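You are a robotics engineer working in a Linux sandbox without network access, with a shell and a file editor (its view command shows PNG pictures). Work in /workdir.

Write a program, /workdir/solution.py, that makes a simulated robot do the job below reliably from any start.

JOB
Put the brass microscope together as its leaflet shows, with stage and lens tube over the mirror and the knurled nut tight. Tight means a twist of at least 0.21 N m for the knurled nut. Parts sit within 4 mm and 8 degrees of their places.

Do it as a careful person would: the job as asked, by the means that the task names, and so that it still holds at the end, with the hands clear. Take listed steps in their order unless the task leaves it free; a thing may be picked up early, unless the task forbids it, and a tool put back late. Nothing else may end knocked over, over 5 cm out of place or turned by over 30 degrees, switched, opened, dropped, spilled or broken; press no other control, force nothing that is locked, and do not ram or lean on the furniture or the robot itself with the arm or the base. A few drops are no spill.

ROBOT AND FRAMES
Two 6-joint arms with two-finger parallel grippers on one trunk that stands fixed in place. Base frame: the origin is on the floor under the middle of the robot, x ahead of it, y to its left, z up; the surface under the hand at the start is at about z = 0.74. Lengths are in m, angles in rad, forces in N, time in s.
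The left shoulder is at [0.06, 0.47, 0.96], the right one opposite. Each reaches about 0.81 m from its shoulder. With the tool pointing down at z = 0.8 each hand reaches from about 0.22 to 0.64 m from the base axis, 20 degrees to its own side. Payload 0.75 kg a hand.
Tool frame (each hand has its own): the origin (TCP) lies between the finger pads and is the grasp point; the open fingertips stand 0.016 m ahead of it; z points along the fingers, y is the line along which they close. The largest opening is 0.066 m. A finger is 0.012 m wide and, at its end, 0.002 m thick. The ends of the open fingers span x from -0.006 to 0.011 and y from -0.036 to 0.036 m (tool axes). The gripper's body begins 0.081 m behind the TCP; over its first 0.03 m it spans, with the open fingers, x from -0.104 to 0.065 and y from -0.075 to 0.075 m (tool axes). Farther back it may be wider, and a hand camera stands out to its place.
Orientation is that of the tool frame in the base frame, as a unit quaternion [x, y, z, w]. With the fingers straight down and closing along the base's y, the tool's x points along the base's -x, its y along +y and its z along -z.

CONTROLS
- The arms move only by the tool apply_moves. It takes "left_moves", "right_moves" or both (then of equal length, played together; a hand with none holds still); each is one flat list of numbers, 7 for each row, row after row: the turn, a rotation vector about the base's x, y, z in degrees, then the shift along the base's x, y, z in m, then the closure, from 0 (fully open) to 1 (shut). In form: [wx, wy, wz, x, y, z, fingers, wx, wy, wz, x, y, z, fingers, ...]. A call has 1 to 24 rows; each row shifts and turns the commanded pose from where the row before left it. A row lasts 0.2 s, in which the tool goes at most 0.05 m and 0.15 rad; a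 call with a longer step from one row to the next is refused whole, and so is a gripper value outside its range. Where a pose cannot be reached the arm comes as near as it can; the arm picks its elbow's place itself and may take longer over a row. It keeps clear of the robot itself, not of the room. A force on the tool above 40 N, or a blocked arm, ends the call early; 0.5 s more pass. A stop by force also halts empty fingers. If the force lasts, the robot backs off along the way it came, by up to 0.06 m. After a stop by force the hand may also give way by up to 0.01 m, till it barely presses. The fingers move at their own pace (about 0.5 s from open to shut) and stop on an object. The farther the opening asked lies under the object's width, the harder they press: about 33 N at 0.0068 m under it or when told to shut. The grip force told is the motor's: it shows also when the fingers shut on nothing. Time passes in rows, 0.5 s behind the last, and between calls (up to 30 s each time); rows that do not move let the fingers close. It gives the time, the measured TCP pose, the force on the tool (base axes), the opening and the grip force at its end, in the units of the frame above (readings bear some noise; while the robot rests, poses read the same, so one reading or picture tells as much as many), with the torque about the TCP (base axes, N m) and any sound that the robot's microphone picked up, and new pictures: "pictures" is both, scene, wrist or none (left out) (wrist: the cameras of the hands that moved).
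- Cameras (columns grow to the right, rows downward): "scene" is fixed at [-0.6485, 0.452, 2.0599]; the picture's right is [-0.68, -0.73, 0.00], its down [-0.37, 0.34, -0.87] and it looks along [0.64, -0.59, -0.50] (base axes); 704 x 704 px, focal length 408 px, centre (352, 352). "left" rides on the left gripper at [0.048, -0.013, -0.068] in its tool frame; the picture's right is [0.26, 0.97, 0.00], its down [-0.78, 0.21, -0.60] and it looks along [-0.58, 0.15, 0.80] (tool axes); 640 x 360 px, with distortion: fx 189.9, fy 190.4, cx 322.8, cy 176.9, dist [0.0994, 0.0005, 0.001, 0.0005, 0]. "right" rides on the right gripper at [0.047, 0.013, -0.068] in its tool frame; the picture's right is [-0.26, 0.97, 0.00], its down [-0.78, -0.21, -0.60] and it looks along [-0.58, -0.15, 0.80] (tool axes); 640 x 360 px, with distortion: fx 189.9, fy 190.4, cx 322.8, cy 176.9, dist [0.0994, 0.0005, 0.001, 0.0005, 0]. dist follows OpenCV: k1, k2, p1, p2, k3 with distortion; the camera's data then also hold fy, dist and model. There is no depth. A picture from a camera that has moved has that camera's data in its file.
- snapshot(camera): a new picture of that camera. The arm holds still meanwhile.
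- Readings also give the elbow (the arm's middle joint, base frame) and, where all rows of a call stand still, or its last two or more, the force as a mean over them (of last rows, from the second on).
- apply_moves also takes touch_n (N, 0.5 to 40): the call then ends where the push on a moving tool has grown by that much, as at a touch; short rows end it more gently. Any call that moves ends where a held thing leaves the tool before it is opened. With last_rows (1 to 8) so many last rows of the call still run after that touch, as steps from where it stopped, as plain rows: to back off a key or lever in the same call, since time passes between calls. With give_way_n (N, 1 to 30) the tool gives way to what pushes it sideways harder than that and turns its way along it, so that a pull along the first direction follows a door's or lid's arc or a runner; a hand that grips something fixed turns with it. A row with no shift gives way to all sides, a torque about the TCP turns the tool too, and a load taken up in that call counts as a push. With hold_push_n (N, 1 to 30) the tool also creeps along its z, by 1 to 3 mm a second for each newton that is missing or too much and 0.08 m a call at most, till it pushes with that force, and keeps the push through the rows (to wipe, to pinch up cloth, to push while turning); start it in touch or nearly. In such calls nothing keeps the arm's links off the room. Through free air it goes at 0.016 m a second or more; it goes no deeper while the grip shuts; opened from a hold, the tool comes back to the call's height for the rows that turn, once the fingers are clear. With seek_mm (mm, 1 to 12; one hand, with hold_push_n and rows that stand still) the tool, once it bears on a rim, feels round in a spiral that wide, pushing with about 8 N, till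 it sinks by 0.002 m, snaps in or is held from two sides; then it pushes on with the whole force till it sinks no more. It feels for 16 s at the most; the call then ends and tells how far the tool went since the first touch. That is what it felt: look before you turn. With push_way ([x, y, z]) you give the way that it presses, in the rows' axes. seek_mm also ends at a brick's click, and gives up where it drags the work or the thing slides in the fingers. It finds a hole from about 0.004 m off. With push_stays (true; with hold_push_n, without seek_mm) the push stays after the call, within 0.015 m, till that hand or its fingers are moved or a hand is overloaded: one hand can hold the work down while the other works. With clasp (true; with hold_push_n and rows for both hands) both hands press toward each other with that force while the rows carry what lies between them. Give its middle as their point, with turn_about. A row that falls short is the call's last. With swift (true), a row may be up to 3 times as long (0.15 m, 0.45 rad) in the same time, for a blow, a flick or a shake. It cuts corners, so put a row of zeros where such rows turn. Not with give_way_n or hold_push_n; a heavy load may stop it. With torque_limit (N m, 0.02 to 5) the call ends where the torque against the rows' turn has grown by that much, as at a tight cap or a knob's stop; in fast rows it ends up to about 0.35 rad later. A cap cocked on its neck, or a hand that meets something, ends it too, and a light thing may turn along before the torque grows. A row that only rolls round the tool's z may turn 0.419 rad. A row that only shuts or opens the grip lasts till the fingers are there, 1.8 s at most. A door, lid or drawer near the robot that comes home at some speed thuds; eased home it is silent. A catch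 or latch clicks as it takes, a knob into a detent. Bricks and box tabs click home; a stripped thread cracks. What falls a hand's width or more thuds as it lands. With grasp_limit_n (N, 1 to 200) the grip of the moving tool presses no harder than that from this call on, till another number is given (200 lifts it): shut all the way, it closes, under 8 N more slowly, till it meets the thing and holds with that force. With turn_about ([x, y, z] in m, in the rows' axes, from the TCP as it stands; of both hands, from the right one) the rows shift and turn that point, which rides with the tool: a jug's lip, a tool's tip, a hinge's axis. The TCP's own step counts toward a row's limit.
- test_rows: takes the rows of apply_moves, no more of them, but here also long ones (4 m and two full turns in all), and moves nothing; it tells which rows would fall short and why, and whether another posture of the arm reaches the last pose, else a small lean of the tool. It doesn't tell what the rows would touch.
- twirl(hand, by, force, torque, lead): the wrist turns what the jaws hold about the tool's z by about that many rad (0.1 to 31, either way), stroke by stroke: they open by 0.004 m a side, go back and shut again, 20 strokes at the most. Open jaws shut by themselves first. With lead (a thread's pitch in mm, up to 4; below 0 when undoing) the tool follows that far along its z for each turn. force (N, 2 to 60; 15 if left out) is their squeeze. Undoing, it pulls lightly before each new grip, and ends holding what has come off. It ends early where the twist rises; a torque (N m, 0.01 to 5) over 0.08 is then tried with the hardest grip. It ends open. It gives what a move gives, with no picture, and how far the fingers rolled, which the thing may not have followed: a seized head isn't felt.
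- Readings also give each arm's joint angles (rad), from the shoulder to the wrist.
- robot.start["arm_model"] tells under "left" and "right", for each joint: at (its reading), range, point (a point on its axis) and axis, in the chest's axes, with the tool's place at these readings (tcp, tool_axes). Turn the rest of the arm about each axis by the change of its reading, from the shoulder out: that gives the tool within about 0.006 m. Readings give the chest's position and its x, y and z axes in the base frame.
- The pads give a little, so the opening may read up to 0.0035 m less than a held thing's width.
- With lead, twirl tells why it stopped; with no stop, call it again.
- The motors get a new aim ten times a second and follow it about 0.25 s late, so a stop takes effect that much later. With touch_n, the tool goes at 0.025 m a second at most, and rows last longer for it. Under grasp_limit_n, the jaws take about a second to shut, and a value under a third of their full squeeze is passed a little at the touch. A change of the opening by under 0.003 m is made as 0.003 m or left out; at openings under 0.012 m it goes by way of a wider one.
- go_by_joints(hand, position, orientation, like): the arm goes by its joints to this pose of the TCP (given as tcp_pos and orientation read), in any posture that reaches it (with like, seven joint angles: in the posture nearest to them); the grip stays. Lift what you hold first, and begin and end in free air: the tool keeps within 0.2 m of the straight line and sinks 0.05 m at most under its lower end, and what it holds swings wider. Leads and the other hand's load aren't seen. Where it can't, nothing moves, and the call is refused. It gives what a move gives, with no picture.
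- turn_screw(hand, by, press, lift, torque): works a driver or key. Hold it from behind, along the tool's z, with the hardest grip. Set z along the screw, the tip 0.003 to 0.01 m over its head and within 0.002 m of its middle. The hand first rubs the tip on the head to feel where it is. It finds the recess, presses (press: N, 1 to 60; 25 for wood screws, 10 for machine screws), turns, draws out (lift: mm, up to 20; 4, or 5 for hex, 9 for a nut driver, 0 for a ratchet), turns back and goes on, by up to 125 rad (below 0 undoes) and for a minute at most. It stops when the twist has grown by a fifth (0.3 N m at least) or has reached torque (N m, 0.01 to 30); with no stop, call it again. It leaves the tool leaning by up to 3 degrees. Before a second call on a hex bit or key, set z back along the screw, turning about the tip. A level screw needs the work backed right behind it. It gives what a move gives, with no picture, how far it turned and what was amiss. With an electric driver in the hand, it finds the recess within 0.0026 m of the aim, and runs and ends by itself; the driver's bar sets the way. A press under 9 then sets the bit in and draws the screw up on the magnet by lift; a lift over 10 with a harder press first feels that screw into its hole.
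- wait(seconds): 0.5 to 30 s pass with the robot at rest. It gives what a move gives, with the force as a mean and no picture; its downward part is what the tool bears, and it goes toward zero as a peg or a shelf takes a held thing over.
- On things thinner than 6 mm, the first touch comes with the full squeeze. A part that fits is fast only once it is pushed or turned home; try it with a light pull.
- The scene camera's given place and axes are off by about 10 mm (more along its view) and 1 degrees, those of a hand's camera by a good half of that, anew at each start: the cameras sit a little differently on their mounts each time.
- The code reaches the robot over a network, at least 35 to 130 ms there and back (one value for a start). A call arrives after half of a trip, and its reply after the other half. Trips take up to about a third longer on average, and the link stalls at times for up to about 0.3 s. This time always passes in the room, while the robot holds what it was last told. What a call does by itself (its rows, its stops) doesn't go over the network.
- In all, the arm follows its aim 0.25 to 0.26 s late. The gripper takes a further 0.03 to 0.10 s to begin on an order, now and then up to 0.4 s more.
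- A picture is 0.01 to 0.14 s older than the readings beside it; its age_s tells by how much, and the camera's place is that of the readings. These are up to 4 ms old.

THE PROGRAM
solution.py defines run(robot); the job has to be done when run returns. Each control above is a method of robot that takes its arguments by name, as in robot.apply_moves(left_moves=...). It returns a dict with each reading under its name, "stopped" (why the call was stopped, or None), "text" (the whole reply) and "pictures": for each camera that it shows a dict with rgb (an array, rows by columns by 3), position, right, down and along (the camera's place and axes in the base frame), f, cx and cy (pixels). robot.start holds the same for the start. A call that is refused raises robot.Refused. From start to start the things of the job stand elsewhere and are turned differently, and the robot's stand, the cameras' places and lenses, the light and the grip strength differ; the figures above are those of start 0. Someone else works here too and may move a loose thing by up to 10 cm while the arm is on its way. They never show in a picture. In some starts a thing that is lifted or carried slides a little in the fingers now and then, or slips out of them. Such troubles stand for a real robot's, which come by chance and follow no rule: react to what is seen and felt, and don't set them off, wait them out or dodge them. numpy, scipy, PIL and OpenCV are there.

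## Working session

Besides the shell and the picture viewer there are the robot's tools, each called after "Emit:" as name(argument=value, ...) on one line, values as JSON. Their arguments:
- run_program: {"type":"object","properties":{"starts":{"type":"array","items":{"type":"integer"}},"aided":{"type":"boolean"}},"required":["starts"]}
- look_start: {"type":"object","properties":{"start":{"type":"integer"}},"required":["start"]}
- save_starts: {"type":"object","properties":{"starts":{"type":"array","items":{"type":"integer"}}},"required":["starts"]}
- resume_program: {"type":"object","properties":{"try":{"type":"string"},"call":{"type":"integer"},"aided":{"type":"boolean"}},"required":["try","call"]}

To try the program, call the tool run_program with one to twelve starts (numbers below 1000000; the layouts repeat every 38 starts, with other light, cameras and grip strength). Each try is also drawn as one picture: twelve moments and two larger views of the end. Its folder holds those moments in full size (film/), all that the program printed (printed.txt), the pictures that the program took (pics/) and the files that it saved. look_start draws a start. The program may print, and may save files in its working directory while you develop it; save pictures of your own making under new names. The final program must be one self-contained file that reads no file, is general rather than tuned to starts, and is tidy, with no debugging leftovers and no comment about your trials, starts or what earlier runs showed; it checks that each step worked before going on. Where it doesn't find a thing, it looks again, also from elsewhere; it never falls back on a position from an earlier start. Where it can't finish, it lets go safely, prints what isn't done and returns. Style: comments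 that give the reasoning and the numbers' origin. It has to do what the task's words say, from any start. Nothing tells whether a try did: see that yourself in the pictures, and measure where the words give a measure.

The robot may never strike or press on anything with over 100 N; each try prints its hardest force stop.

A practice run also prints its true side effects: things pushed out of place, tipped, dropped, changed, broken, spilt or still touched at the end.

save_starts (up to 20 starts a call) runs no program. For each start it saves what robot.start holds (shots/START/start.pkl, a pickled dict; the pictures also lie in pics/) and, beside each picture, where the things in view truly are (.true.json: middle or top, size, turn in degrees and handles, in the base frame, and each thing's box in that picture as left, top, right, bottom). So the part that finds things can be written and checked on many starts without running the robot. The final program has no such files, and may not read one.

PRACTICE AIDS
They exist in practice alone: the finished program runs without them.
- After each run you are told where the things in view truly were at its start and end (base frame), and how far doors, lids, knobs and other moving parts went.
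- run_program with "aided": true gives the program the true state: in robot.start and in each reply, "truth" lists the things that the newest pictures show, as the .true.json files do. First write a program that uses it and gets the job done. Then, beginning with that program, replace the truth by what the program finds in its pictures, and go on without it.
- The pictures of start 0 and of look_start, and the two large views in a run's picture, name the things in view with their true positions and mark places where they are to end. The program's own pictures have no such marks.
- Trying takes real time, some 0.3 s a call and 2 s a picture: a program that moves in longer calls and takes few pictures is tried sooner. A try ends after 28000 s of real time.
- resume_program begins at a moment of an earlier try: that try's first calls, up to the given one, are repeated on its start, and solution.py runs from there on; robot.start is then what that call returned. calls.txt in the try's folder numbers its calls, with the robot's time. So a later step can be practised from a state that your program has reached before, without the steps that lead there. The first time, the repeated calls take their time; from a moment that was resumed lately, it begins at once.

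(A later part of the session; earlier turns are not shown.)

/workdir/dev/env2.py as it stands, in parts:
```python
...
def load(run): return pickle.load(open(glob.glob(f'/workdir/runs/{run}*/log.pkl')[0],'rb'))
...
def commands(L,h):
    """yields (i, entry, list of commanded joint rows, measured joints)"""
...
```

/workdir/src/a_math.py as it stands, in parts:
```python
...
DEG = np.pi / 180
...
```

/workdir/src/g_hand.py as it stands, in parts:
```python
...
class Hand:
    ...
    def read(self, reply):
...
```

```bash
cd /workdir; cat dev/rec.py dev/env2.py dev/e5.py dev/e7.py dev/logpics.py dev/layouts.py; python3 dev/layouts.py
```

```text
# ---- development only
import pickle, time
TN={'foot':'microscope foot','stage':'microscope stage','column':'brass column','arm':'microscope arm','nut':'knurled nut','tube':'lens tube','eyepiece':'black eyepiece','mirror':'swivel mirror','block':'optics block'}
np.set_printoptions(precision=2,suppress=True,linewidth=200)
U=np.array([57.3,57.3,57.3,1e3,1e3,1e3])
class Rec:
    def __init__(s,robot):
        s.robot=robot; s.start=robot.start; s.Refused=robot.Refused; s.log=[('start',{},robot.start,'')]; s.tag=''; s.T={}; s.note(robot.start); s.fits=[]; s.last=robot.start
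    def note(s,r): s.T.update({t['name']:t for t in r.get('truth',[])})
    def __getattr__(s,name):
        def f(**kw):
            r=getattr(s.robot,name)(**kw); s.log.append((name,kw,r,s.tag)); s.note(r); s.last=r
            if r.get('stopped') or any('reach' in k for k in r): print('   STOP',len(s.log)-1,name,r.get('stopped'),[r[k] for k in r if 'reach' in k])
            return r
        return f
    def save(s):
        pickle.dump(s.log,open('log.pkl','wb')); pickle.dump(s.fits,open('fits.pkl','wb'))
def true_pose(name,t):
    off={'foot':43.1,'stage':39.6,'arm':32.1}.get(name,0)*MM
    c=np.array(t['centre']); c[2]=0.74 if name!='mirror' and abs(t['foot_top_z'][0]-0.74)<0.0015 else t['foot_top_z'][0]
    return pose(rot(z=(t['yaw']-90)*DEG),c)@shift(-off)
import glob,pickle,json,sys,time,copy
for _f in sorted(glob.glob('/workdir/src/[a-z]_*.py'))+['/workdir/dev/rec.py']: exec(compile(open(_f).read(),_f,'exec'))
def load(run): return pickle.load(open(glob.glob(f'/workdir/runs/{run}*/log.pkl')[0],'rb'))
def shot(s): return pickle.load(open(f'/workdir/shots/{s}/start.pkl','rb'))
def tile(ims,cols,out):
    h=max(i.shape[0] for i in ims); w=max(i.shape[1] for i in ims); rows=(len(ims)+cols-1)//cols
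    M=np.zeros((rows*h,cols*w,3),np.uint8)
    for k,i in enumerate(ims): M[k//cols*h:k//cols*h+i.shape[0],k%cols*w:k%cols*w+i.shape[1]]=i
    cv2.imwrite(out,M)
def measured(r,h):
    t=ARMS[h].tool(np.delete(r[h+'_joint angles'],2)); t[:3,3]=r[h+'_tcp_pos']; return t
def commands(L,h):
    """yields (i, entry, list of commanded joint rows, measured joints)"""
    C=measured(L[0][2],h)
    for i,e in enumerate(L):
        if h+'_tcp_pos' not in e[2]: continue
        rows=[]
        for row in np.reshape(e[1].get(h+'_moves',[]),(-1,7)):
            C=pose(rot(*row[:3]*DEG)@C[:3,:3],C[:3,3]+row[3:6]); rows.append(ARMS[h].joints(C))
        M=measured(e[2],h)
        yield i,e,rows,ARMS[h].joints(M)
        if e[2].get('stopped'): C=M
def aim(lean,az,roll=0):
    """tool turned so that its x heads to az (base), the hand leaning that way"""
    return rot(z=az)@rot(y=lean)@rot(x=np.pi)@rot(z=roll)
def grasp(part,az,lean):
    return pose(aim(lean,az),part.pinch)@shift(-PAD_MIDDLE,0,-part.ahead)
def look(rig,hand,names=None,say=True):
    v=rig.picture(hand); return see(rig,v,names,say)
def see(rig,v,names=None,say=True):
    out={}; R=rig.robot
    for n in names or rig.belief.things():
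        f=rig.fit(v,n)
        if f.count>0: R.fits.append((getattr(v,'n',len(R.log)-1),v.side,n,f.outline.pixels+f.outline.across*(f.slopes@np.zeros(6))[:,None],f.hits,f.score))
        if f.score>0.45 and f.count>25: rig.take_in(v,n,f)
        if f.count>0: out[n]=f
    if say: print('  look',len(R.log)-1,' '.join(f'{n}:{f.score:.2f}/{f.count}/{f.surprise:.0f}' for n,f in out.items()))
    return out
def transit(hand,goal,z=0.97):
    up=lambda p:raised(p,max(0,z-p[2,3]))
    a=hand.place; pts=[*hand.joints_for(straight(a,up(a))[1:]),*hand.joints_for(straight(up(goal),goal))]
    hand.follow(np.array(pts),rest=3)
def survey(rig,F):
    for side,hand in rig.hands.items():
        s=1 if side=='left' else -1; views=[]
        toward=np.arctan2(*(hand.arm.shoulder-F)[1::-1])
        for lean,az,roll,dist in ((10,0,0,.28),(25,-25,50,.27),(25,25,-50,.27),(15,30,70,.25),(15,-30,-70,.25),(30,0,0,.3)):
            R=aim(lean*DEG,toward+az*DEG,roll*DEG); look_=R@np.array([-0.3,0.15*s,0.94])
            T=pose(R,F-look_*dist-R@mount(side)[:3,3]); T[2,3]=max(T[2,3],0.95)
            while hand.arm.room(hand.arm.joints(T))<0.02 and norm(T[:2,3]-hand.arm.shoulder[:2])>0.35: T[:2,3]+=0.01*np.array([np.cos(toward),np.sin(toward)])
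            hand.follow(hand.joints_for(T),rest=3)
            look(rig,hand)
        print(side,'offset',rig.belief.offset[side]/DEG,'mount',change_from(mount(side),rig.belief.local[side+' camera'])*U)
        print('  sd',np.sqrt(np.diag(rig.belief.covariance)[rig.belief.slot[side+' arm']])/DEG,np.sqrt(np.diag(rig.belief.covariance)[rig.belief.slot[side+' camera']])*U)
        park(hand)
def park(hand):
    transit(hand,pose(aim(0,np.pi),(0.28,0.42 if hand.side=='left' else -0.42,1.02)))
def report(rig,n):
    R=rig.robot; t=R.T[TN[n]]
    print('   belief',n,rig.belief.place(n)[:3,3]*1000,'vs truth',change_from(true_pose(n,t),rig.belief.place(n))*U,'tilt',t.get('tilt'),t['foot_top_z'],t['centre'],t['yaw'])
def plan(rig,side,n,prefer=0):
    part=PARTS[n]; B=rig.belief; arm=ARMS[side]; best=None
    here=B.place(n); seat=B.place('foot')@part.seat
    for az in (part.sides if not part.round else np.arange(24)*15*DEG):
        if n=='mirror' and az!=0: continue
        for lean in np.arange(0,51,5)*DEG:
            if n=='mirror' and lean<0.55 or n=='nut' and lean>0: continue
            G=grasp(part,az,lean)
            r1=min(arm.room(arm.joints(raised(here@G,h))) for h in (0,0.06))
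            for yaw in (np.arange(24)*15*DEG if part.round else [0]):
                S=seat@pose(rot(z=yaw)); q=arm.joints(raised(S@G,part.travel+0.02))
                r=min(r1,arm.room(q),arm.room(arm.joints(S@G)))
                cost=lean+0.1*abs(q[5])+0.1*abs(arm.joints(here@G)[5])+2*max(0,0.2-r)
                if r>0 and (best is None or cost<best[0]): best=(cost,G,yaw,az,lean,r)
    print('plan',n,side,best and (best[2]/DEG,best[3]/DEG,best[4]/DEG,best[5]))
    return best and best[1:3]
def pick(rig,hand,n,G,force=30):
    B=rig.belief; part=PARTS[n]; R=rig.robot; R.tag='pick '+n
    hand.closure=1-min(part.width+0.024,FULL_GAP)/FULL_GAP
    for k in range(3):
        transit(hand,raised(B.place(n)@G,0.05)); f=look(rig,hand).get(n); report(rig,n)
        if norm(true_pose(n,R.T[TN[n]])[:3,3]-B.place(n)[:3,3])<0.005: break
        R.wait(seconds=6); look(rig,hand); stand(B,n,true_pose(n,R.T[TN[n]]))
    hand.line(raised(B.place(n)@G,0.012),pace=0.02); hand.settle(raised(B.place(n)@G,0.012),1.5*MM); look(rig,hand); report(rig,n)
    hand.line(B.place(n)@G,pace=0.01); hand.settle(B.place(n)@G,1*MM,2); print('  at grasp',change_from(B.place(n)@G,hand.place)*U,hand.force)
    hand.set_gap(0,grasp_limit_n=force); hand.play([],rest=3)
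    print('  gap',hand.gap,R.last[hand.side+'_gripper_force'])
    B.hang(n,hand.side); hand.holds=n
    B.loosen(n,spread(np.array([2,2,0 if part.round else 2])*DEG,1.2*MM))
    print('  in hand',change_from(inv(G),B.local[n])*U); look(rig,hand,[n]); print('  in hand',change_from(inv(G),B.local[n])*U)
    hand.line(raised(hand.place,0.04),pace=0.015)
    B.loosen(n,spread(np.array([2,2,0 if part.round else 1])*DEG,0.5*MM)); look(rig,hand); print('  in hand',change_from(inv(G),B.local[n])*U); report(rig,n)
def insert(rig,hand,n,yaw):
    B=rig.belief; part=PARTS[n]; R=rig.robot; R.tag='insert '+n
    seat=lambda:B.place('foot')@part.seat@pose(rot(z=yaw))
    goal=lambda h:raised(seat(),h)@inv(B.local[n])
    off=lambda:change_from(seat(),B.place(n))*U
    transit(hand,goal(part.travel+0.02),z=0.95); B.loosen(n,spread(np.array([1,1,0 if part.round else .5])*DEG,0.5*MM)); look(rig,hand); print('  off',off())
    hand.line(goal(part.travel+0.005),pace=0.01); print('  off',off())
    for k in range(2):
        ok=hand.settle(goal(part.travel+0.005),0.4*MM,point=B.local[n][:3,3]); print('  settled',ok,len(R.log),off())
        look(rig,hand); print('  off',off(),'sd',np.sqrt(np.diag(B.doubt('foot',n)))*U)
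    hand.settle(goal(part.travel+0.005),0.4*MM,point=B.local[n][:3,3]); report(rig,n); report(rig,'foot')
    h=part.travel+0.005; end=-0.004 if n!='nut' else part.travel-0.012
    while h>end+1e-6:
        h=max(end,h-0.006); hand.line(goal(h),pace=0.006,free=False); print('  down',round(h*1000,1),off(),hand.force)
        if off()[5]-h*1000>6:
            look(rig,hand); report(rig,n)
            r=hand.play([],rest=2,hold_push_n=8,seek_mm=4,push_way=[0,0,-1]); print('  SEEK',{k:v for k,v in r.items() if not k.startswith(('left','right','chest','truth','text','pict'))},off()); hand.command=hand.joints
            h=off()[5]/1000
            if h>part.travel-0.003: break
            end=min(end,h-1e-5) if False else end
            R.seeks=getattr(R,'__dict__').get('seeks',0)+1
            if R.seeks>8: break
    look(rig,hand); print('  off',off()); report(rig,n)
def release(rig,hand,n):
    B=rig.belief; part=PARTS[n]; R=rig.robot
    hand.set_gap(part.width+0.02); B.hang(n,'foot'); hand.holds=None; B.loosen(n,spread(np.array([1,1,0 if part.round else 1])*DEG,1*MM))
    hand.line(raised(hand.place,max(0.05,0.93-hand.place[2,3])),pace=0.02); look(rig,hand); print('  rests',change_from(part.seat,B.local[n])*U); report(rig,n); report(rig,'foot')
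def stand(B,n,T):
    B.add(n,None,T,spread(np.array([.1,.1,0 if PARTS[n].round else 3])*DEG,np.array([4,4,0.3])*MM) if n!='mirror' else spread(3*DEG,np.array([4,4,2])*MM))
def run(robot):
    R=Rec(robot)
    try: work(R)
    finally: R.save()
def work(R):
    rig=Rig(R); B=rig.belief
    for h in rig.hands.values(): park(h)
    R.snapshot(camera='scene')
    for h in SIDES: R.snapshot(camera=h)
    for n in PARTS:
        if TN[n] in R.T: stand(B,n,true_pose(n,R.T[TN[n]]))
    R.tag='survey'; survey(rig,apply(B.place('foot'),(0.04,0,0.02)))
    for n in B.things(): report(rig,n)
    for n in ORDER:
        for side in SIDES:
            p=plan(rig,side,n)
            if p: break
        else: continue
        hand=rig.hands[side]
        for o in rig.hands.values():
            if o is not hand: park(o)
        pick(rig,hand,n,p[0]); insert(rig,hand,n,p[1])
        if n=='nut':
            R.tag='twirl'
            for k in range(3):
                r=rig.call('twirl',hand=side,by=12,force=15,torque=0.3,lead=1.25); print('  TWIRL',{k:v for k,v in r.items() if not k.startswith(('left','right','chest','truth','text','pict'))}); hand.command=hand.joints
                hand.closure=1-hand.gap/FULL_GAP; rig.picture(hand); print(R.T[TN['nut']],R.T[TN['foot']])
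        release(rig,hand,n)
    for h in rig.hands.values(): park(h)
def aim(lean,az,roll=0): return rot(z=az)@rot(y=lean)@rot(x=np.pi)@rot(z=roll)
def run(robot):
    R=Rec(robot)
    try: work(R)
    finally: R.save()
def work(R):
    rig=Rig(R); H=rig.hands
    H['right'].follow(H['right'].joints_for(pose(aim(0,np.pi),(0.28,-0.42,1.02))))
    h=H['left']
    T=pose(aim(0,180*DEG),(0.43,0.11,0.98)); h.follow(h.joints_for(T)); q=h.arm.joints(h.command); h.bias[:]=0
    for j in (0,1,2,4,5):
        R.tag=f'stair {j}'
        for s in [1]*10+[-1]*20+[1]*20+[-1]*10:
            q=q+np.eye(6)[j]*s*0.1*DEG; h.play(h.arm.tool(q[None]),rest=0)
    for j in (0,1,2):
        for rate in (0.1,0.25,0.6):
            R.tag=f'ramp {j} {rate}'
            for s in (1,-1,1,-1):
                n=int(round(2.4/rate)); qs=q+np.outer(np.arange(1,n+1),np.eye(6)[j])*s*rate*DEG; q=qs[-1]; h.play(h.arm.tool(qs),rest=0)
                R.wait(seconds=1)
import sys,pickle,cv2,numpy as np,re
# usage: logpics.py run out cols scale tagregex [crop x0 y0 x1 y1]
run,out,cols,scale,pat=sys.argv[1],sys.argv[2],int(sys.argv[3]),float(sys.argv[4]),sys.argv[5]
crop=[int(a) for a in sys.argv[6:10]]
L=pickle.load(open(f'runs/{run}/log.pkl','rb')); ims=[]
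for i,e in enumerate(L):
    for c,p in e[2].get('pictures',{}).items():
        name=f'{i} {c} {e[3]}'
        if c!='scene' and re.search(pat,name):
            im=p['rgb'][...,::-1].copy()
            if crop: im=im[crop[1]:crop[3],crop[0]:crop[2]]
            im=cv2.resize(im,None,fx=scale,fy=scale,interpolation=cv2.INTER_CUBIC if scale>=1 else cv2.INTER_AREA)
            cv2.putText(im,name,(3,14),0,0.5,(0,255,0),1); ims.append(im)
h,w=ims[0].shape[:2]; rows=(len(ims)+cols-1)//cols
M=np.zeros((rows*h,cols*w,3),np.uint8)
for k,i in enumerate(ims): M[k//cols*h:k//cols*h+h,k%cols*w:k%cols*w+w]=i
cv2.imwrite(out,M); print(len(ims))
import json,pickle,numpy as np
names=['microscope foot','optics block','swivel mirror','microscope stage','brass column','microscope arm','knurled nut','lens tube','black eyepiece','microscope leaflet']
alln=set()
for s in range(40):
    T={}
    for c in ('scene','left','right'):
        for t in json.load(open(f'shots/{s}/pics/000_{c}.true.json'))['things']: T[t['name']]=t
    alln|=set(T)
    print(s,' | '.join(f"{n.split()[-1][:4]} {T[n]['centre'][0]:.2f},{T[n]['centre'][1]:+.2f},{T[n]['yaw']:+4.0f}" + ('' if T[n]['tilt']==0 else ' T%d'%T[n]['tilt']) if n in T else n+' ?' for n in names), T['microscope foot']['foot_top_z'])
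print(alln)
0 foot 0.51,+0.14, -90 | bloc 0.56,-0.03, -99 | mirr 0.51,-0.02, -84 | stag 0.40,+0.30, -45 | colu 0.40,+0.19,+155 | arm 0.36,+0.10,  -6 | nut 0.46,-0.11, -24 | tube 0.62,+0.06,  -2 | eyep 0.35,-0.14,+139 | leaf 0.81,+0.10, -84 [0.74, 0.888]
1 foot 0.46,+0.09, -90 | bloc 0.52,-0.11,-111 | mirr 0.47,-0.09, -96 | stag 0.32,+0.23, +80 | colu 0.28,-0.15,  -2 | arm 0.51,+0.23, -90 | nut 0.33,-0.01,+139 | tube 0.26,+0.12,+111 | eyep 0.31,-0.22,-130 | microscope leaflet ? [0.74, 0.888]
2 foot 0.41,+0.09, -90 | bloc 0.48,-0.12, -72 | mirr 0.43,-0.14, -57 | stag 0.35,+0.30,+134 | colu 0.40,+0.20,-122 | arm 0.48,+0.27,-146 | nut 0.26,+0.09, -38 | tube 0.32,-0.16, +64 | eyep 0.50,-0.01, -49 | leaf 0.71,+0.05, -97 [0.74, 0.888]
3 foot 0.41,+0.14, -90 | bloc 0.41,-0.07, -71 | mirr 0.36,-0.08, -56 | stag 0.44,+0.29,+122 | colu 0.29,+0.14, +97 | arm 0.55,+0.17,+162 | knurled nut ? | tube 0.28,-0.08,-109 | eyep 0.28,+0.03,  -7 | leaf 0.73,+0.03, -97 [0.74, 0.888]
4 foot 0.51,-0.01, -90 | bloc 0.40,-0.18, -92 | mirr 0.34,-0.18, -77 | stag 0.46,+0.13, +24 | colu 0.68,-0.22, -25 | arm 0.37,-0.07,+123 | nut 0.33,+0.14, -53 | tube 0.52,-0.19, -65 | eyep 0.40,-0.26,+153 | microscope leaflet ? [0.74, 0.888]
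5 foot 0.46,-0.01, -90 | bloc 0.48,-0.24, -86 | mirr 0.43,-0.24, -71 | stag 0.34,+0.17,+147 | colu 0.45,-0.16, -60 | arm 0.50,+0.15,+174 | nut 0.34,-0.36,-118 | tube 0.34,+0.04,-149 | black eyepiece ? | leaf 0.76,+0.04, -87 [0.74, 0.888]
6 foot 0.46,+0.09, -90 | bloc 0.53,-0.12, -93 | mirr 0.47,-0.12, -78 | stag 0.34,+0.28,-130 | colu 0.58,+0.10, -20 | arm 0.54,+0.22, -44 | nut 0.27,+0.13, -52 | tube 0.35,+0.13, -62 | eyep 0.46,+0.18,+142 | microscope leaflet ? [0.74, 0.888]
7 foot 0.41,-0.01, -90 | bloc 0.52,-0.20, -96 | mirr 0.46,-0.19, -81 | stag 0.56,-0.01,-104 | colu 0.29,-0.02, -28 | arm 0.56,+0.12, -64 | nut 0.37,-0.24,  -6 | tube 0.27,-0.30, +28 | eyep 0.29,-0.08, -22 | microscope leaflet ? [0.74, 0.888]
8 foot 0.46,+0.09, -90 | bloc 0.46,-0.02, -91 | mirr 0.41,-0.02, -76 | stag 0.30,+0.16,+135 | colu 0.27,-0.21, -62 | arm 0.59,+0.26, +62 | nut 0.39,-0.13, -95 | tube 0.59,-0.12,  +8 | eyep 0.62,-0.03,-117 | leaf 0.78,+0.07, -95 [0.74, 0.888]
9 foot 0.51,+0.14, -90 | bloc 0.39,-0.01,-116 | mirr 0.34,+0.02,-101 | stag 0.47,+0.34,-142 | colu 0.35,+0.24,-155 | arm 0.64,+0.23,-106 | nut 0.32,-0.15, +75 | tube 0.54,+0.01, +31 | eyep 0.48,+0.22,  +6 | microscope leaflet ? [0.74, 0.888]
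10 foot 0.56,+0.04, -90 | bloc 0.54,-0.12, -93 | mirr 0.48,-0.12, -78 | stag 0.42,+0.21,  -1 | colu 0.45,+0.02, -86 | arm 0.55,+0.19, +15 | nut 0.45,-0.05,+171 | tube 0.64,-0.24,-117 | eyep 0.37,+0.12,-119 | microscope leaflet ? [0.74, 0.888]
11 foot 0.46,+0.14, -90 | bloc 0.40,-0.02, -79 | mirr 0.35,-0.03, -64 | stag 0.52,+0.25,-100 | colu 0.28,+0.20,-127 | arm 0.58,-0.04, +40 | nut 0.26,+0.02,-137 | tube 0.28,-0.17,+175 | eyep 0.35,-0.09, +70 | microscope leaflet ? [0.74, 0.888]
12 foot 0.46,+0.18, -90 | bloc 0.51,+0.00, -80 | mirr 0.46,-0.01, -65 | stag 0.31,+0.34, +22 | colu 0.61,+0.20,-100 | arm 0.56,+0.29, +60 | nut 0.33,-0.09, +69 | tube 0.36,+0.10,  +8 | eyep 0.43,+0.09,-135 | leaf 0.79,+0.12, -89 [0.74, 0.888]
13 foot 0.46,-0.01, -90 | bloc 0.40,-0.16, -82 | mirr 0.34,-0.17, -67 | stag 0.32,+0.14, +88 | colu 0.36,-0.07, +80 | arm 0.59,+0.02,-109 | nut 0.29,+0.01,-128 | tube 0.60,-0.10,+121 | eyep 0.30,-0.25,+153 | microscope leaflet ? [0.74, 0.888]
14 foot 0.51,+0.09, -90 | bloc 0.48,-0.07, -93 | mirr 0.42,-0.07, -78 | stag 0.47,+0.23,+166 | colu 0.36,+0.26, -79 | arm 0.61,+0.30,-153 | nut 0.52,-0.21,-166 | tube 0.58,-0.08, -69 | eyep 0.33,-0.16,  +2 | microscope leaflet ? [0.74, 0.888]
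15 foot 0.46,+0.04, -90 | bloc 0.41,-0.12,-115 | mirr 0.36,-0.10,-100 | stag 0.32,+0.13, -97 | colu 0.49,+0.13, +74 | arm 0.35,+0.26,+139 | nut 0.31,+0.04, -70 | tube 0.59,-0.07,-131 | eyep 0.47,-0.23,+170 | leaf 0.74,+0.03, -88 [0.74, 0.888]
16 foot 0.46,+0.04, -90 | bloc 0.50,-0.11, -66 | mirr 0.45,-0.13, -51 | stag 0.31,+0.13,-122 | colu 0.36,-0.20,-149 | arm 0.46,+0.21, -13 | nut 0.36,-0.10, +96 | tube 0.60,+0.04, -14 | black eyepiece ? | leaf 0.75,+0.11, -89 [0.74, 0.888]
17 foot 0.46,+0.14, -90 | bloc 0.47,-0.06, -96 | mirr 0.41,-0.05, -81 | stag 0.33,+0.29, -43 | colu 0.57,+0.11, -80 | arm 0.58,+0.27, +13 | nut 0.35,-0.20,-107 | tube 0.31,-0.01, -47 | eyep 0.57,+0.02, +15 | leaf 0.73,+0.10, -88 [0.74, 0.888]
18 foot 0.46,+0.09, -90 | bloc 0.58,-0.10, -88 | mirr 0.52,-0.11, -73 | stag 0.43,+0.28, +11 | colu 0.58,+0.09, -92 | arm 0.58,+0.25,-178 | nut 0.34,+0.12,-125 | tube 0.30,-0.16, +78 | eyep 0.56,+0.16, -59 | microscope leaflet ? [0.74, 0.888]
19 foot 0.46,+0.18, -90 | bloc 0.55,+0.02, -83 | mirr 0.50,+0.01, -68 | stag 0.44,+0.37,-169 | colu 0.34,-0.12,-177 | arm 0.60,+0.36,-140 | nut 0.57,-0.13, -51 | tube 0.32,+0.06,-177 | eyep 0.33,-0.04,  -7 | microscope leaflet ? [0.74, 0.888]
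20 foot 0.51,+0.04, -90 | bloc 0.46,-0.12, -95 | mirr 0.41,-0.11, -80 | stag 0.44,+0.21,-118 | colu 0.32,-0.14, +41 | arm 0.61,+0.14,+122 | nut 0.36,-0.04,+162 | tube 0.37,-0.27,+141 | eyep 0.65,-0.08,+172 | microscope leaflet ? [0.74, 0.888]
21 foot 0.46,-0.01, -90 | bloc 0.45,-0.18, -90 | mirr 0.39,-0.18, -75 | stag 0.30,+0.14, -32 | colu 0.30,-0.05,+117 | arm 0.37,-0.11, +90 | nut 0.35,-0.03,+164 | tube 0.57,-0.19,+173 | eyep 0.57,+0.05,+160 | leaf 0.78,-0.14, -97 [0.74, 0.888]
22 foot 0.46,+0.09, -90 | bloc 0.56,-0.09, -81 | mirr 0.51,-0.10, -66 | stag 0.43,+0.30,-159 | colu 0.42,-0.06, -68 | arm 0.38,+0.19,+111 | nut 0.56,-0.00,-157 | tube 0.28,-0.04, -89 | eyep 0.38,-0.18, +75 | microscope leaflet ? [0.74, 0.888]
23 foot 0.46,+0.04, -90 | bloc 0.48,-0.08, -94 | mirr 0.42,-0.08, -79 | stag 0.37,+0.16,-108 | colu 0.32,+0.03,+110 | arm 0.53,+0.21, +38 | nut 0.30,-0.17, -42 | tube 0.59,-0.21, +24 | eyep 0.52,+0.11,+180 | microscope leaflet ? [0.74, 0.888]
24 foot 0.51,+0.04, -90 | bloc 0.48,-0.10,-105 | mirr 0.42,-0.08, -90 | stag 0.41,+0.20,-111 | colu 0.31,+0.20,+127 | arm 0.53,+0.22, +40 | nut 0.36,-0.20, +98 | tube 0.35,-0.02, +52 | eyep 0.37,-0.28, -97 | microscope leaflet ? [0.74, 0.888]
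25 foot 0.46,-0.01, -90 | bloc 0.45,-0.21, -53 | mirr 0.40,-0.25, -38 | stag 0.39,+0.19, -29 | colu 0.34,-0.11, +85 | arm 0.54,+0.17,-178 | nut 0.35,+0.05, +92 | tube 0.60,-0.10,-119 | eyep 0.29,+0.05,-180 | microscope leaflet ? [0.74, 0.888]
26 foot 0.51,+0.14, -90 | bloc 0.56,-0.09,-112 | mirr 0.51,-0.06, -97 | stag 0.46,+0.31, -96 | colu 0.31,-0.16,  -1 | arm 0.65,+0.29, -41 | nut 0.37,+0.13,+102 | tube 0.64,+0.07,-122 | eyep 0.38,-0.06,-118 | microscope leaflet ? [0.74, 0.888]
27 foot 0.41,-0.01, -90 | bloc 0.36,-0.20, -71 | mirr 0.31,-0.22, -56 | stag 0.30,+0.17, +53 | colu 0.27,+0.04, -66 | arm 0.55,+0.17, +57 | nut 0.49,-0.18,+158 | tube 0.28,-0.11, +10 | eyep 0.50,+0.07,  +0 | leaf 0.71,-0.01, -89 [0.74, 0.888]
28 foot 0.51,+0.09, -90 | bloc 0.44,-0.11, -91 | mirr 0.38,-0.11, -76 | stag 0.37,+0.20, -34 | colu 0.63,+0.12, +96 | arm 0.50,+0.24, -23 | nut 0.30,-0.02,+121 | tube 0.40,-0.02,-128 | eyep 0.64,-0.09,+126 | microscope leaflet ? [0.74, 0.888]
29 foot 0.46,+0.09, -90 | bloc 0.54,-0.09, -92 | mirr 0.48,-0.09, -77 | stag 0.37,+0.28,+155 | colu 0.63,-0.17,-153 | arm 0.53,+0.30, -89 | nut 0.31,+0.02,-177 | tube 0.33,-0.09, +59 | eyep 0.42,-0.20, +46 | microscope leaflet ? [0.74, 0.888]
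30 foot 0.46,+0.18, -90 | bloc 0.53,+0.01, -91 | mirr 0.48,+0.01, -76 | stag 0.31,+0.28,  +3 | colu 0.28,+0.04, +76 | arm 0.48,+0.31, +57 | nut 0.60,-0.07,-160 | tube 0.60,+0.29, -73 | eyep 0.55,+0.06, -88 | leaf 0.75,+0.22, -88 [0.74, 0.888]
31 foot 0.46,+0.04, -90 | bloc 0.48,-0.18, -86 | mirr 0.42,-0.19, -71 | stag 0.44,+0.18,-157 | colu 0.27,-0.19, +12 | arm 0.60,+0.18, -66 | nut 0.36,-0.05,  +3 | lens tube ? | eyep 0.43,-0.08, +32 | microscope leaflet ? [0.74, 0.888]
32 foot 0.56,+0.04, -90 | bloc 0.50,-0.10, -71 | mirr 0.45,-0.12, -56 | stag 0.70,+0.20,-143 | colu 0.43,-0.23,+118 | arm 0.56,+0.16, -22 | nut 0.46,+0.16,-120 | tube 0.41,+0.00, +69 | eyep 0.67,-0.10, -66 | microscope leaflet ? [0.74, 0.888]
33 foot 0.46,+0.04, -90 | bloc 0.56,-0.15, -94 | mirr 0.50,-0.15, -79 | stag 0.31,+0.01,-168 | colu 0.36,+0.10,+154 | arm 0.50,+0.16,-124 | nut 0.49,-0.06,  +5 | tube 0.33,-0.26, +50 | eyep 0.56,-0.08,+145 | microscope leaflet ? [0.74, 0.888]
34 foot 0.46,+0.14, -90 | bloc 0.46,-0.08, -88 | mirr 0.40,-0.08, -73 | stag 0.46,+0.32,-174 | colu 0.40,+0.00,+139 | arm 0.31,+0.08, +27 | nut 0.33,+0.20, -30 | tube 0.29,-0.08,+110 | eyep 0.60,+0.03,  +6 | leaf 0.74,+0.13, -93 [0.74, 0.888]
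35 foot 0.51,+0.14, -90 | bloc 0.59,-0.05, -70 | mirr 0.54,-0.07, -55 | stag 0.39,+0.33, +66 | colu 0.39,+0.19, -33 | arm 0.64,+0.24,-151 | nut 0.46,-0.12,+155 | tube 0.33,+0.13,+141 | eyep 0.38,+0.07,  -3 | microscope leaflet ? [0.74, 0.888]
36 foot 0.41,+0.25, -45 | bloc 0.49,+0.12, -37 | mirr 0.46,+0.08, -22 | stag 0.30,+0.12,-131 | colu 0.57,+0.22,+152 | arm 0.31,+0.45,+103 | nut 0.38,-0.01, +22 | tube 0.46,-0.07, -72 | eyep 0.54,-0.03, +36 | leaf 0.66,+0.41, -45 [0.74, 0.888]
37 foot 0.51,+0.09, -90 | bloc 0.63,-0.11,-115 | mirr 0.58,-0.08,-100 | stag 0.40,+0.30, -60 | colu 0.35,-0.18,+143 | arm 0.66,+0.16,-115 | nut 0.36,-0.06,+121 | tube 0.34,+0.04,-138 | eyep 0.54,+0.21, +35 | microscope leaflet ? [0.74, 0.888]
38 foot 0.51,+0.14, -90 | bloc 0.56,-0.03, -99 | mirr 0.51,-0.02, -84 | stag 0.40,+0.30, -45 | colu 0.40,+0.19,+155 | arm 0.36,+0.10,  -6 | nut 0.46,-0.11, -24 | tube 0.62,+0.06,  -2 | eyep 0.35,-0.14,+139 | microscope leaflet ? [0.74, 0.888]
39 foot 0.46,+0.09, -90 | bloc 0.52,-0.11,-111 | mirr 0.47,-0.09, -96 | stag 0.32,+0.23, +80 | colu 0.28,-0.15,  -2 | arm 0.51,+0.23, -89 | nut 0.33,-0.01,+139 | tube 0.26,+0.12,+111 | eyep 0.31,-0.22,-130 | microscope leaflet ? [0.74, 0.888]
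{'microscope arm', 'knurled nut', 'swivel mirror', 'microscope stage', 'yellow plug', 'brass column', 'red plug', 'microscope foot', 'black eyepiece', 'microscope leaflet', 'green plug', 'blue plug', 'lens tube', 'optics block', 'telegraph set'}
```

View /workdir/start0/pics/000_scene.png

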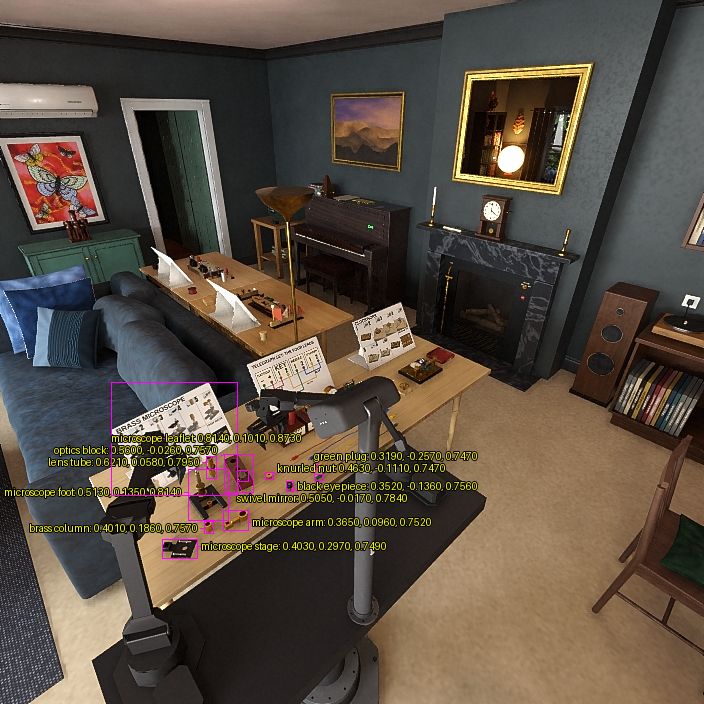

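```bash
cd /workdir; export OMP_NUM_THREADS=1 OPENBLAS_NUM_THREADS=1; cat > /tmp/a.py <<'E'
exec(open('/workdir/dev/env2.py').read())
L=load('011_start2')
for i,e,rows,q in commands(L,'left'):
    if e[3] in('stair 0',) and rows and i<45:
        r=e[2]
        print(i,e[3],(rows[-1]/DEG).round(2),(q/DEG).round(2),(np.delete(r['left_joint angles'],2)/DEG).round(2),np.array(r['left_tcp_pos'])*1000,r['left_ft_force'], r['time'])
print(L[5][2]['text'])
E
python3 /tmp/a.py
```

```text
3 stair 0 [44.27 33.73 55.54  0.08 90.98 44.17] [44.36 33.25 56.43  0.11 91.03 44.36] [44.4  33.4  56.21  0.11 91.1  44.4 ] [425.9 111.6 979.9] [-5.9, 5.0, -1.1] 6.9
4 stair 0 [44.37 33.73 55.54  0.08 90.98 44.17] [44.37 33.39 56.16  0.11 91.05 44.37] [44.4  33.52 55.98  0.11 91.1  44.4 ] [426.5 110.9 980.1] [-6.0, 5.5, -2.5] 7.8
5 stair 0 [44.47 33.73 55.54  0.08 90.98 44.17] [44.36 33.41 56.13  0.11 91.06 44.36] [44.4  33.52 55.98  0.11 91.1  44.4 ] [426.6 110.9 980.1] [-1.7, 3.3, -0.3] 8.6
6 stair 0 [44.57 33.73 55.54  0.08 90.98 44.17] [44.37 33.4  56.15  0.11 90.94 44.14] [44.4  33.52 55.98  0.11 90.99 44.18] [426.8 110.6 980.1] [-0.3, 1.3, 0.5] 9.3
7 stair 0 [44.67 33.73 55.54  0.08 90.98 44.17] [44.4  33.38 56.23  0.11 90.81 44.17] [44.4  33.52 55.98  0.11 90.93 44.18] [426.7 110.3 979.8] [-1.4, 2.8, 0.4] 10.1
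8 stair 0 [44.77 33.73 55.54  0.08 90.98 44.17] [44.42 33.42 56.17  0.11 90.84 44.19] [44.4  33.52 55.98  0.11 90.93 44.18] [426.7 110.1 979.8] [-1.6, 2.2, 0.6] 10.9
9 stair 0 [44.87 33.73 55.54  0.08 90.98 44.17] [44.56 33.47 56.09  0.11 90.52 44.22] [44.52 33.52 55.98  0.11 90.58 44.18] [426.8 108.2 979.7] [1.1, -0.5, 1.7] 11.7
10 stair 0 [44.97 33.73 55.54  0.08 90.98 44.17] [44.57 33.44 56.19  0.11 90.4  44.17] [44.58 33.52 55.98  0.11 90.53 44.18] [426.8 108.1 979.5] [0.9, -1.2, 1.1] 12.5
11 stair 0 [45.07 33.73 55.54  0.08 90.98 44.17] [44.64 33.51 56.07  0.11 90.5  44.24] [44.58 33.58 55.98  0.11 90.53 44.18] [426.4 107.6 979.5] [0.9, 0.1, 1.7] 13.3
12 stair 0 [45.17 33.73 55.54  0.08 90.98 44.17] [44.83 33.48 56.05  0.11 90.6  44.2 ] [44.81 33.58 55.98  0.11 90.58 44.18] [425.  106.6 979.8] [-0.3, 0.3, 0.7] 14.1
13 stair 0 [45.07 33.73 55.54  0.08 90.98 44.17] [44.85 33.48 56.07  0.11 90.58 44.1 ] [44.92 33.58 55.98  0.11 90.58 44.18] [424.9 106.5 979.7] [-0.4, 0.9, -0.5] 14.9
14 stair 0 [44.97 33.73 55.54  0.08 90.98 44.17] [44.85 33.48 56.07  0.11 90.58 44.1 ] [44.92 33.58 55.98  0.11 90.58 44.18] [424.9 106.5 979.7] [-3.3, 2.1, -0.6] 15.6
15 stair 0 [44.87 33.73 55.54  0.08 90.98 44.17] [44.85 33.46 56.1   0.11 90.57 44.11] [44.92 33.58 55.98  0.11 90.58 44.18] [424.8 106.5 979.7] [-0.8, -0.5, 0.8] 16.4
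16 stair 0 [44.77 33.73 55.54  0.08 90.98 44.17] [44.85 33.44 56.17  0.11 90.36 44.1 ] [44.92 33.58 55.98  0.11 90.41 44.18] [425.2 106.2 979.6] [3.0, -2.0, 2.0] 17.2
17 stair 0 [44.67 33.73 55.54  0.08 90.98 44.17] [44.85 33.44 56.19  0.11 90.34 44.1 ] [44.92 33.58 55.98  0.11 90.41 44.18] [425.2 106.2 979.5] [1.1, -0.9, 0.5] 18.0
18 stair 0 [44.57 33.73 55.54  0.08 90.98 44.17] [44.77 33.49 56.12  0.11 90.47 44.09] [44.81 33.58 56.09  0.11 90.41 44.12] [425.5 106.8 979.4] [-0.5, 1.2, -0.1] 18.7
19 stair 0 [44.47 33.73 55.54  0.08 90.98 44.17] [44.7  33.47 56.19  0.11 90.42 44.02] [44.69 33.58 56.09  0.11 90.41 44.  ] [425.9 107.3 979.2] [0.4, 0.5, 0.5] 19.5
20 stair 0 [44.37 33.73 55.54  0.08 90.98 44.17] [44.62 33.58 56.    0.11 90.79 44.05] [44.58 33.58 56.09  0.11 90.7  44.  ] [426.  108.2 979.2] [-3.9, 2.0, -0.7] 20.3
21 stair 0 [44.27 33.73 55.54  0.08 90.98 44.17] [44.53 33.44 56.3   0.11 90.51 44.01] [44.52 33.58 55.98  0.11 90.7  44.  ] [426.5 108.9 978.9] [-4.2, 3.6, -0.8] 21.1
22 stair 0 [44.17 33.73 55.54  0.08 90.98 44.17] [44.4  33.56 56.05  0.11 90.58 44.  ] [44.4  33.58 56.09  0.11 90.53 44.  ] [427.8 109.3 979.1] [0.6, -1.0, 0.9] 21.8
23 stair 0 [44.07 33.73 55.54  0.08 90.98 44.17] [44.31 33.55 56.11  0.11 90.42 44.02] [44.29 33.58 56.09  0.11 90.41 44.  ] [428.6 109.6 978.9] [3.4, -3.0, 2.1] 22.6
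24 stair 0 [43.97 33.73 55.54  0.08 90.98 44.17] [44.2  33.55 56.05  0.11 90.48 44.03] [44.18 33.58 56.09  0.11 90.41 44.  ] [429.3 110.3 979.2] [0.9, -0.4, 1.0] 23.4
25 stair 0 [43.87 33.73 55.54  0.08 90.98 44.17] [44.15 33.5  56.16  0.11 90.42 44.03] [44.12 33.58 56.09  0.11 90.41 44.  ] [429.5 110.8 979.1] [-1.3, -0.7, -0.5] 24.2
26 stair 0 [43.77 33.73 55.54  0.08 90.98 44.17] [44.13 33.51 56.18  0.11 90.56 44.01] [44.12 33.58 56.09  0.11 90.58 44.  ] [429.2 111.3 978.9] [-1.0, 2.4, -1.1] 24.9
27 stair 0 [43.67 33.73 55.54  0.08 90.98 44.17] [44.07 33.52 56.16  0.11 90.69 43.96] [44.12 33.58 56.09  0.11 90.7  44.  ] [429.3 111.9 978.9] [-3.9, 3.6, -1.1] 25.7
28 stair 0 [43.57 33.73 55.54  0.08 90.98 44.17] [43.85 33.47 56.28  0.11 90.33 44.08] [43.77 33.58 56.09  0.11 90.41 44.  ] [431.3 112.8 978.7] [1.2, -0.7, 1.6] 26.5
29 stair 0 [43.47 33.73 55.54  0.08 90.98 44.17] [43.81 33.49 56.27  0.11 90.32 44.04] [43.77 33.58 56.09  0.11 90.41 44.  ] [431.6 113.  978.6] [1.2, -2.4, 1.4] 27.2
30 stair 0 [43.37 33.73 55.54  0.08 90.98 44.17] [43.78 33.52 56.19  0.11 90.48 44.  ] [43.77 33.58 56.09  0.11 90.53 44.  ] [431.6 113.4 978.7] [-1.7, 1.6, -0.9] 28.0
31 stair 0 [43.27 33.73 55.54  0.08 90.98 44.17] [43.7  33.51 56.24  0.11 90.45 43.99] [43.72 33.58 56.09  0.11 90.53 44.  ] [432.  113.9 978.6] [-1.2, 0.9, -0.3] 28.8
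32 stair 0 [43.17 33.73 55.54  0.08 90.98 44.17] [43.43 33.48 56.31  0.11 90.58 43.94] [43.49 33.58 56.09  0.11 90.7  44.  ] [433.2 116.2 978.5] [-1.1, 0.1, 0.5] 29.6
33 stair 0 [43.27 33.73 55.54  0.08 90.98 44.17] [43.38 33.41 56.42  0.11 90.42 44.01] [43.37 33.58 56.09  0.11 90.58 44.  ] [433.6 116.4 978.5] [-0.4, 0.0, 0.6] 30.4
34 stair 0 [43.37 33.73 55.54  0.08 90.98 44.17] [43.38 33.47 56.3   0.11 90.42 44.13] [43.37 33.58 56.09  0.11 90.53 44.12] [433.9 116.1 978.6] [1.0, -1.1, 1.0] 31.1
35 stair 0 [43.47 33.73 55.54  0.08 90.98 44.17] [43.38 33.47 56.32  0.11 90.4  44.13] [43.37 33.58 56.09  0.11 90.53 44.12] [433.9 116.1 978.5] [0.9, -1.2, 1.2] 31.9
36 stair 0 [43.57 33.73 55.54  0.08 90.98 44.17] [43.38 33.51 56.27  0.11 90.41 44.18] [43.37 33.58 56.09  0.11 90.53 44.18] [434.  116.  978.4] [1.8, -1.7, 0.3] 32.7
37 stair 0 [43.67 33.73 55.54  0.08 90.98 44.17] [43.38 33.55 56.23  0.11 90.42 44.18] [43.37 33.58 56.21  0.11 90.41 44.18] [434.1 115.9 978.3] [3.3, -2.2, 1.6] 33.5
38 stair 0 [43.77 33.73 55.54  0.08 90.98 44.17] [43.59 33.44 56.39  0.11 90.65 44.16] [43.6  33.58 56.09  0.11 90.81 44.18] [431.8 115.5 978.4] [-2.3, 3.0, -0.8] 34.2
39 stair 0 [43.87 33.73 55.54  0.08 90.98 44.17] [43.59 33.42 56.44  0.11 90.33 44.16] [43.6  33.58 56.09  0.11 90.53 44.18] [432.5 114.9 978.3] [1.0, -1.0, 1.4] 35.0
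40 stair 0 [43.97 33.73 55.54  0.08 90.98 44.17] [43.7  33.47 56.36  0.11 90.42 44.15] [43.72 33.58 56.09  0.11 90.58 44.18] [431.8 114.2 978.3] [-1.2, 0.8, -2.0] 35.8
41 stair 0 [44.07 33.73 55.54  0.08 90.98 44.17] [43.7  33.45 56.4   0.11 90.41 44.16] [43.72 33.58 56.09  0.11 90.58 44.18] [431.7 114.2 978.3] [0.6, 1.0, 0.3] 36.5
42 stair 0 [44.17 33.73 55.54  0.08 90.98 44.17] [43.85 33.51 56.31  0.11 90.26 44.25] [43.77 33.58 56.09  0.11 90.41 44.18] [431.4 112.7 978.2] [0.2, -1.0, 0.2] 37.3
43 stair 0 [44.27 33.73 55.54  0.08 90.98 44.17] [43.86 33.61 56.15  0.11 90.43 44.15] [43.89 33.58 56.21  0.11 90.41 44.18] [431.3 112.6 978.1] [1.5, -0.1, 0.6] 38.1
44 stair 0 [44.37 33.73 55.54  0.08 90.98 44.17] [43.99 33.57 56.23  0.11 90.4  44.16] [44.   33.58 56.21  0.11 90.41 44.18] [430.4 111.9 978.1] [0.2, -0.7, -0.6] 38.8
time: 8.6
left_tcp_pos: [0.4266, 0.1109, 0.9801]
left_orientation: [0.0, 1.0, 0.003, -0.004]
left_ft_force: [-1.7, 3.3, -0.3]
left_ft_torque: [0.04, -0.02, 0.02]
left_finger_gap: 0.066
left_gripper_force: 0.0
left_joint angles: [0.775, 0.585, 0.0, 0.977, 0.002, 1.59, 0.775]
left_elbow: [0.2142, 0.3191, 1.1772]
right_tcp_pos: [0.2807, -0.4191, 1.027]
right_orientation: [0.0, 1.0, 0.007, 0.002]
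right_ft_force: [2.4, 2.3, 1.8]
right_ft_torque: [-0.06, 0.04, -0.08]
right_finger_gap: 0.066
right_gripper_force: 0.1
right_joint angles: [0.215, -0.436, 0.0, 2.108, 0.012, 1.464, 0.213]
right_elbow: [-0.0111, -0.4862, 1.257]
left joints allow a turn about the tool's z of: [3.84, -2.269]
chest position: [-0.0001, 0.0, 0.96]
chest axes: [[1.0, 0.0, 0.0], [0.0, 1.0, 0.0], [0.0, 0.0, 1.0]]
```

```bash
cd /workdir; export OMP_NUM_THREADS=1 OPENBLAS_NUM_THREADS=1; cat > /tmp/a.py <<'E'
exec(open('/workdir/dev/env2.py').read())
for run in ('011_start2','011_start5'):
  L=load(run)
  for i,e,rows,q in commands(L,'left'):
    if e[3].startswith(('ramp 1 0.25','ramp 2 0.25')):
        r=e[2]
        print(i,e[0][:5],e[3],(rows[-1]/DEG).round(2) if rows else ' '*37,(np.delete(r['left_joint angles'],2)/DEG).round(2),np.array(r['left_tcp_pos'])*1000,r['left_ft_force'], np.array(r['right_tcp_pos'])*1000,r['right_ft_force'])
E
python3 /tmp/a.py; grep -c . runs/011_start2/calls.txt; head -20 runs/011_start2/calls.txt | cut -c1-200
```

```text
335 apply ramp 1 0.25 [44.17 36.23 55.54  0.08 90.98 44.17] [44.18 35.29 56.72  0.29 89.78 44.  ] [429.  110.3 960. ] [-0.2, -0.7, 1.6] [ 279.  -419.7 1026.3] [0.1, -0.6, -0.7]
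336 wait ramp 1 0.25                                       [44.18 35.41 56.72  0.29 89.78 44.  ] [429.  110.3 959.6] [-1.6, 0.2, 0.0] [ 279.  -419.7 1026.3] [0.5, 0.0, 1.0]
337 apply ramp 1 0.25 [44.17 33.73 55.54  0.08 90.98 44.17] [44.18 35.12 55.98  0.29 91.1  44.  ] [427.9 111.4 965.7] [0.6, -0.9, -3.3] [ 279.  -419.7 1026.3] [0.2, 0.4, 0.1]
338 wait ramp 1 0.25                                       [44.18 34.78 55.98  0.17 90.7  44.  ] [429.  111.1 968.9] [4.9, -3.9, -0.3] [ 279.  -419.7 1026.3] [-0.1, -0.6, -0.1]
339 apply ramp 1 0.25 [44.17 36.23 55.54  0.08 90.98 44.17] [44.12 35.7  56.21  0.17 90.53 44.  ] [428.9 111.2 959.1] [-4.1, 3.2, -0.7] [ 279.  -419.7 1026.3] [0.2, -0.1, 0.0]
340 wait ramp 1 0.25                                       [44.12 35.7  56.21  0.17 90.53 44.  ] [429.  111.2 959. ] [-2.0, 2.8, 1.1] [ 279.  -419.7 1026.3] [0.4, 0.4, 0.1]
341 apply ramp 1 0.25 [44.17 33.73 55.54  0.08 90.98 44.17] [44.18 35.12 55.98  0.17 91.1  44.  ] [428.1 111.5 966.2] [0.0, -0.9, -3.0] [ 279.  -419.7 1026.3] [0.1, -0.8, 0.4]
342 wait ramp 1 0.25                                       [44.18 35.01 55.92  0.17 91.1  44.  ] [428.2 111.3 966.6] [0.6, -0.3, -1.6] [ 279.  -419.7 1026.3] [-0.5, -0.4, -0.7]
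359 apply ramp 2 0.25 [44.17 33.73 58.04  0.08 90.98 44.17] [44.12 34.09 58.5   0.17 90.41 44.  ] [423.4 116.5 962.2] [4.7, -3.9, 1.3] [ 279.  -419.7 1026.3] [0.5, -0.3, -0.8]
360 wait ramp 2 0.25                                       [44.12 34.09 58.5   0.17 90.41 44.  ] [423.3 116.6 962.2] [3.4, -3.3, 0.3] [ 279.  -419.7 1026.3] [-0.8, 0.4, 0.0]
361 apply ramp 2 0.25 [44.17 33.73 55.54  0.08 90.98 44.17] [44.12 34.09 56.32  0.17 90.93 44.  ] [427.7 112.4 973.5] [-2.8, 2.0, -1.9] [ 279.  -419.7 1026.3] [-0.2, -0.5, 0.5]
362 wait ramp 2 0.25                                       [44.12 34.09 56.32  0.17 90.93 44.  ] [427.8 112.3 973.8] [0.0, 0.5, -0.5] [ 279.  -419.7 1026.3] [-0.7, 0.0, -0.7]
363 apply ramp 2 0.25 [44.17 33.73 58.04  0.08 90.98 44.17] [44.12 33.98 58.38  0.17 90.41 44.  ] [423.4 116.6 963.3] [5.5, -3.9, 1.4] [ 279.  -419.7 1026.3] [0.2, 0.5, 0.5]
364 wait ramp 2 0.25                                       [44.12 33.98 58.38  0.17 90.41 44.  ] [423.4 116.7 963.2] [3.9, -4.6, 0.6] [ 279.  -419.7 1026.3] [-0.3, 0.4, -0.3]
365 apply ramp 2 0.25 [44.17 33.73 55.54  0.08 90.98 44.17] [44.12 33.98 56.72  0.29 90.58 44.  ] [427.4 112.1 972.4] [-1.0, 2.9, -0.9] [ 279.  -419.7 1026.3] [0.1, 0.1, 0.0]
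366 wait ramp 2 0.25                                       [44.12 33.98 56.61  0.29 90.58 44.  ] [427.6 112.  972.7] [-2.1, 1.9, -1.7] [ 279.  -419.7 1026.3] [-0.4, -0.1, -0.5]
335 apply ramp 1 0.25 [44.23 36.29 55.48 -0.02 90.84 44.23] [44.18 35.29 55.98  0.52 90.41 44.18] [428.6 109.  964.2] [-1.1, 0.1, 1.5] [ 279.2 -418.2 1021.8] [1.1, 0.0, -0.7]
336 wait ramp 1 0.25                                       [44.18 35.29 56.09  0.52 90.41 44.18] [428.6 109.1 963.8] [-1.0, 0.0, 1.8] [ 279.2 -418.2 1021.8] [-0.2, 0.4, 0.3]
337 apply ramp 1 0.25 [44.23 33.79 55.48 -0.02 90.84 44.23] [44.18 35.18 55.    0.29 91.27 44.12] [429.5 109.4 970.3] [1.3, -1.1, -2.1] [ 279.2 -418.2 1021.8] [-0.1, 0.3, -0.2]
338 wait ramp 1 0.25                                       [44.18 35.12 55.    0.29 91.27 44.12] [429.6 109.4 970.8] [1.9, -1.6, -2.1] [ 279.2 -418.2 1021.8] [0.6, 0.2, -0.9]
339 apply ramp 1 0.25 [44.23 36.29 55.48 -0.02 90.84 44.23] [44.18 35.52 55.69  0.4  90.41 44.12] [429.7 108.6 963.7] [2.7, -0.8, 2.1] [ 279.2 -418.2 1021.8] [-0.4, 0.6, 0.4]
340 wait ramp 1 0.25                                       [44.18 35.52 55.81  0.4  90.41 44.12] [429.6 108.7 963.2] [0.3, -0.9, 2.1] [ 279.2 -418.2 1021.8] [0.7, 0.0, 0.1]
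341 apply ramp 1 0.25 [44.23 33.79 55.48 -0.02 90.84 44.23] [44.18 35.01 55.18  0.29 90.93 44.12] [430.  109.1 970.5] [5.1, -5.1, 0.2] [ 279.2 -418.2 1021.8] [-0.9, 0.4, 0.1]
342 wait ramp 1 0.25                                       [44.18 34.72 55.18  0.4  90.93 44.12] [429.9 108.9 973. ] [0.9, -1.4, -1.9] [ 279.2 -418.2 1021.8] [0.1, -0.2, -0.1]
359 apply ramp 2 0.25 [44.23 33.79 57.98 -0.02 90.84 44.23] [44.18 34.32 58.21  0.4  90.53 44.12] [422.7 115.  962.1] [3.2, -3.5, 0.3] [ 279.2 -418.2 1021.8] [-0.1, -0.2, 0.0]
360 wait ramp 2 0.25                                       [44.18 34.21 58.21  0.4  90.93 44.12] [422.  116.4 962.5] [0.4, -0.3, -1.8] [ 279.2 -418.2 1021.8] [-0.3, -0.6, 0.2]
361 apply ramp 2 0.25 [44.23 33.79 55.48 -0.02 90.84 44.23] [44.18 34.21 55.41  0.29 90.93 44.12] [429.4 109.7 976.6] [1.0, -2.2, 0.3] [ 279.2 -418.2 1021.8] [0.2, -0.8, -0.3]
362 wait ramp 2 0.25                                       [44.18 34.21 55.41  0.29 90.93 44.12] [429.6 109.6 976.7] [1.8, -1.6, 0.6] [ 279.2 -418.2 1021.8] [0.1, -0.5, -0.3]
363 apply ramp 2 0.25 [44.23 33.79 57.98 -0.02 90.84 44.23] [44.18 34.21 57.3   0.29 90.93 44.12] [424.6 114.3 967.4] [4.1, -4.7, 2.2] [ 279.2 -418.2 1021.8] [1.3, -0.1, 0.2]
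364 wait ramp 2 0.25                                       [44.18 34.21 57.41  0.29 90.93 44.12] [424.5 114.5 967.2] [4.2, -3.8, 1.7] [ 279.2 -418.2 1021.8] [0.8, 0.7, 0.4]
365 apply ramp 2 0.25 [44.23 33.79 55.48 -0.02 90.84 44.23] [44.18 34.21 55.12  0.29 91.39 44.12] [428.9 110.3 979.1] [-2.9, 2.1, -1.8] [ 279.2 -418.2 1021.8] [-0.6, -1.2, -0.9]
366 wait ramp 2 0.25                                       [44.18 34.21 55.12  0.29 91.39 44.12] [429.  110.2 979.3] [-2.1, 2.1, -0.5] [ 279.2 -418.2 1021.8] [0.6, 0.1, 0.2]
374
1 3.8 s apply_moves
2 6.2 s apply_moves
3 6.9 s apply_moves
4 7.8 s apply_moves
5 8.6 s apply_moves
6 9.3 s apply_moves
7 10.1 s apply_moves
8 10.9 s apply_moves
9 11.7 s apply_moves
10 12.5 s apply_moves
11 13.3 s apply_moves
12 14.1 s apply_moves
13 14.9 s apply_moves
14 15.6 s apply_moves
15 16.4 s apply_moves
16 17.2 s apply_moves
17 18.0 s apply_moves
18 18.7 s apply_moves
19 19.5 s apply_moves
20 20.3 s apply_moves
```

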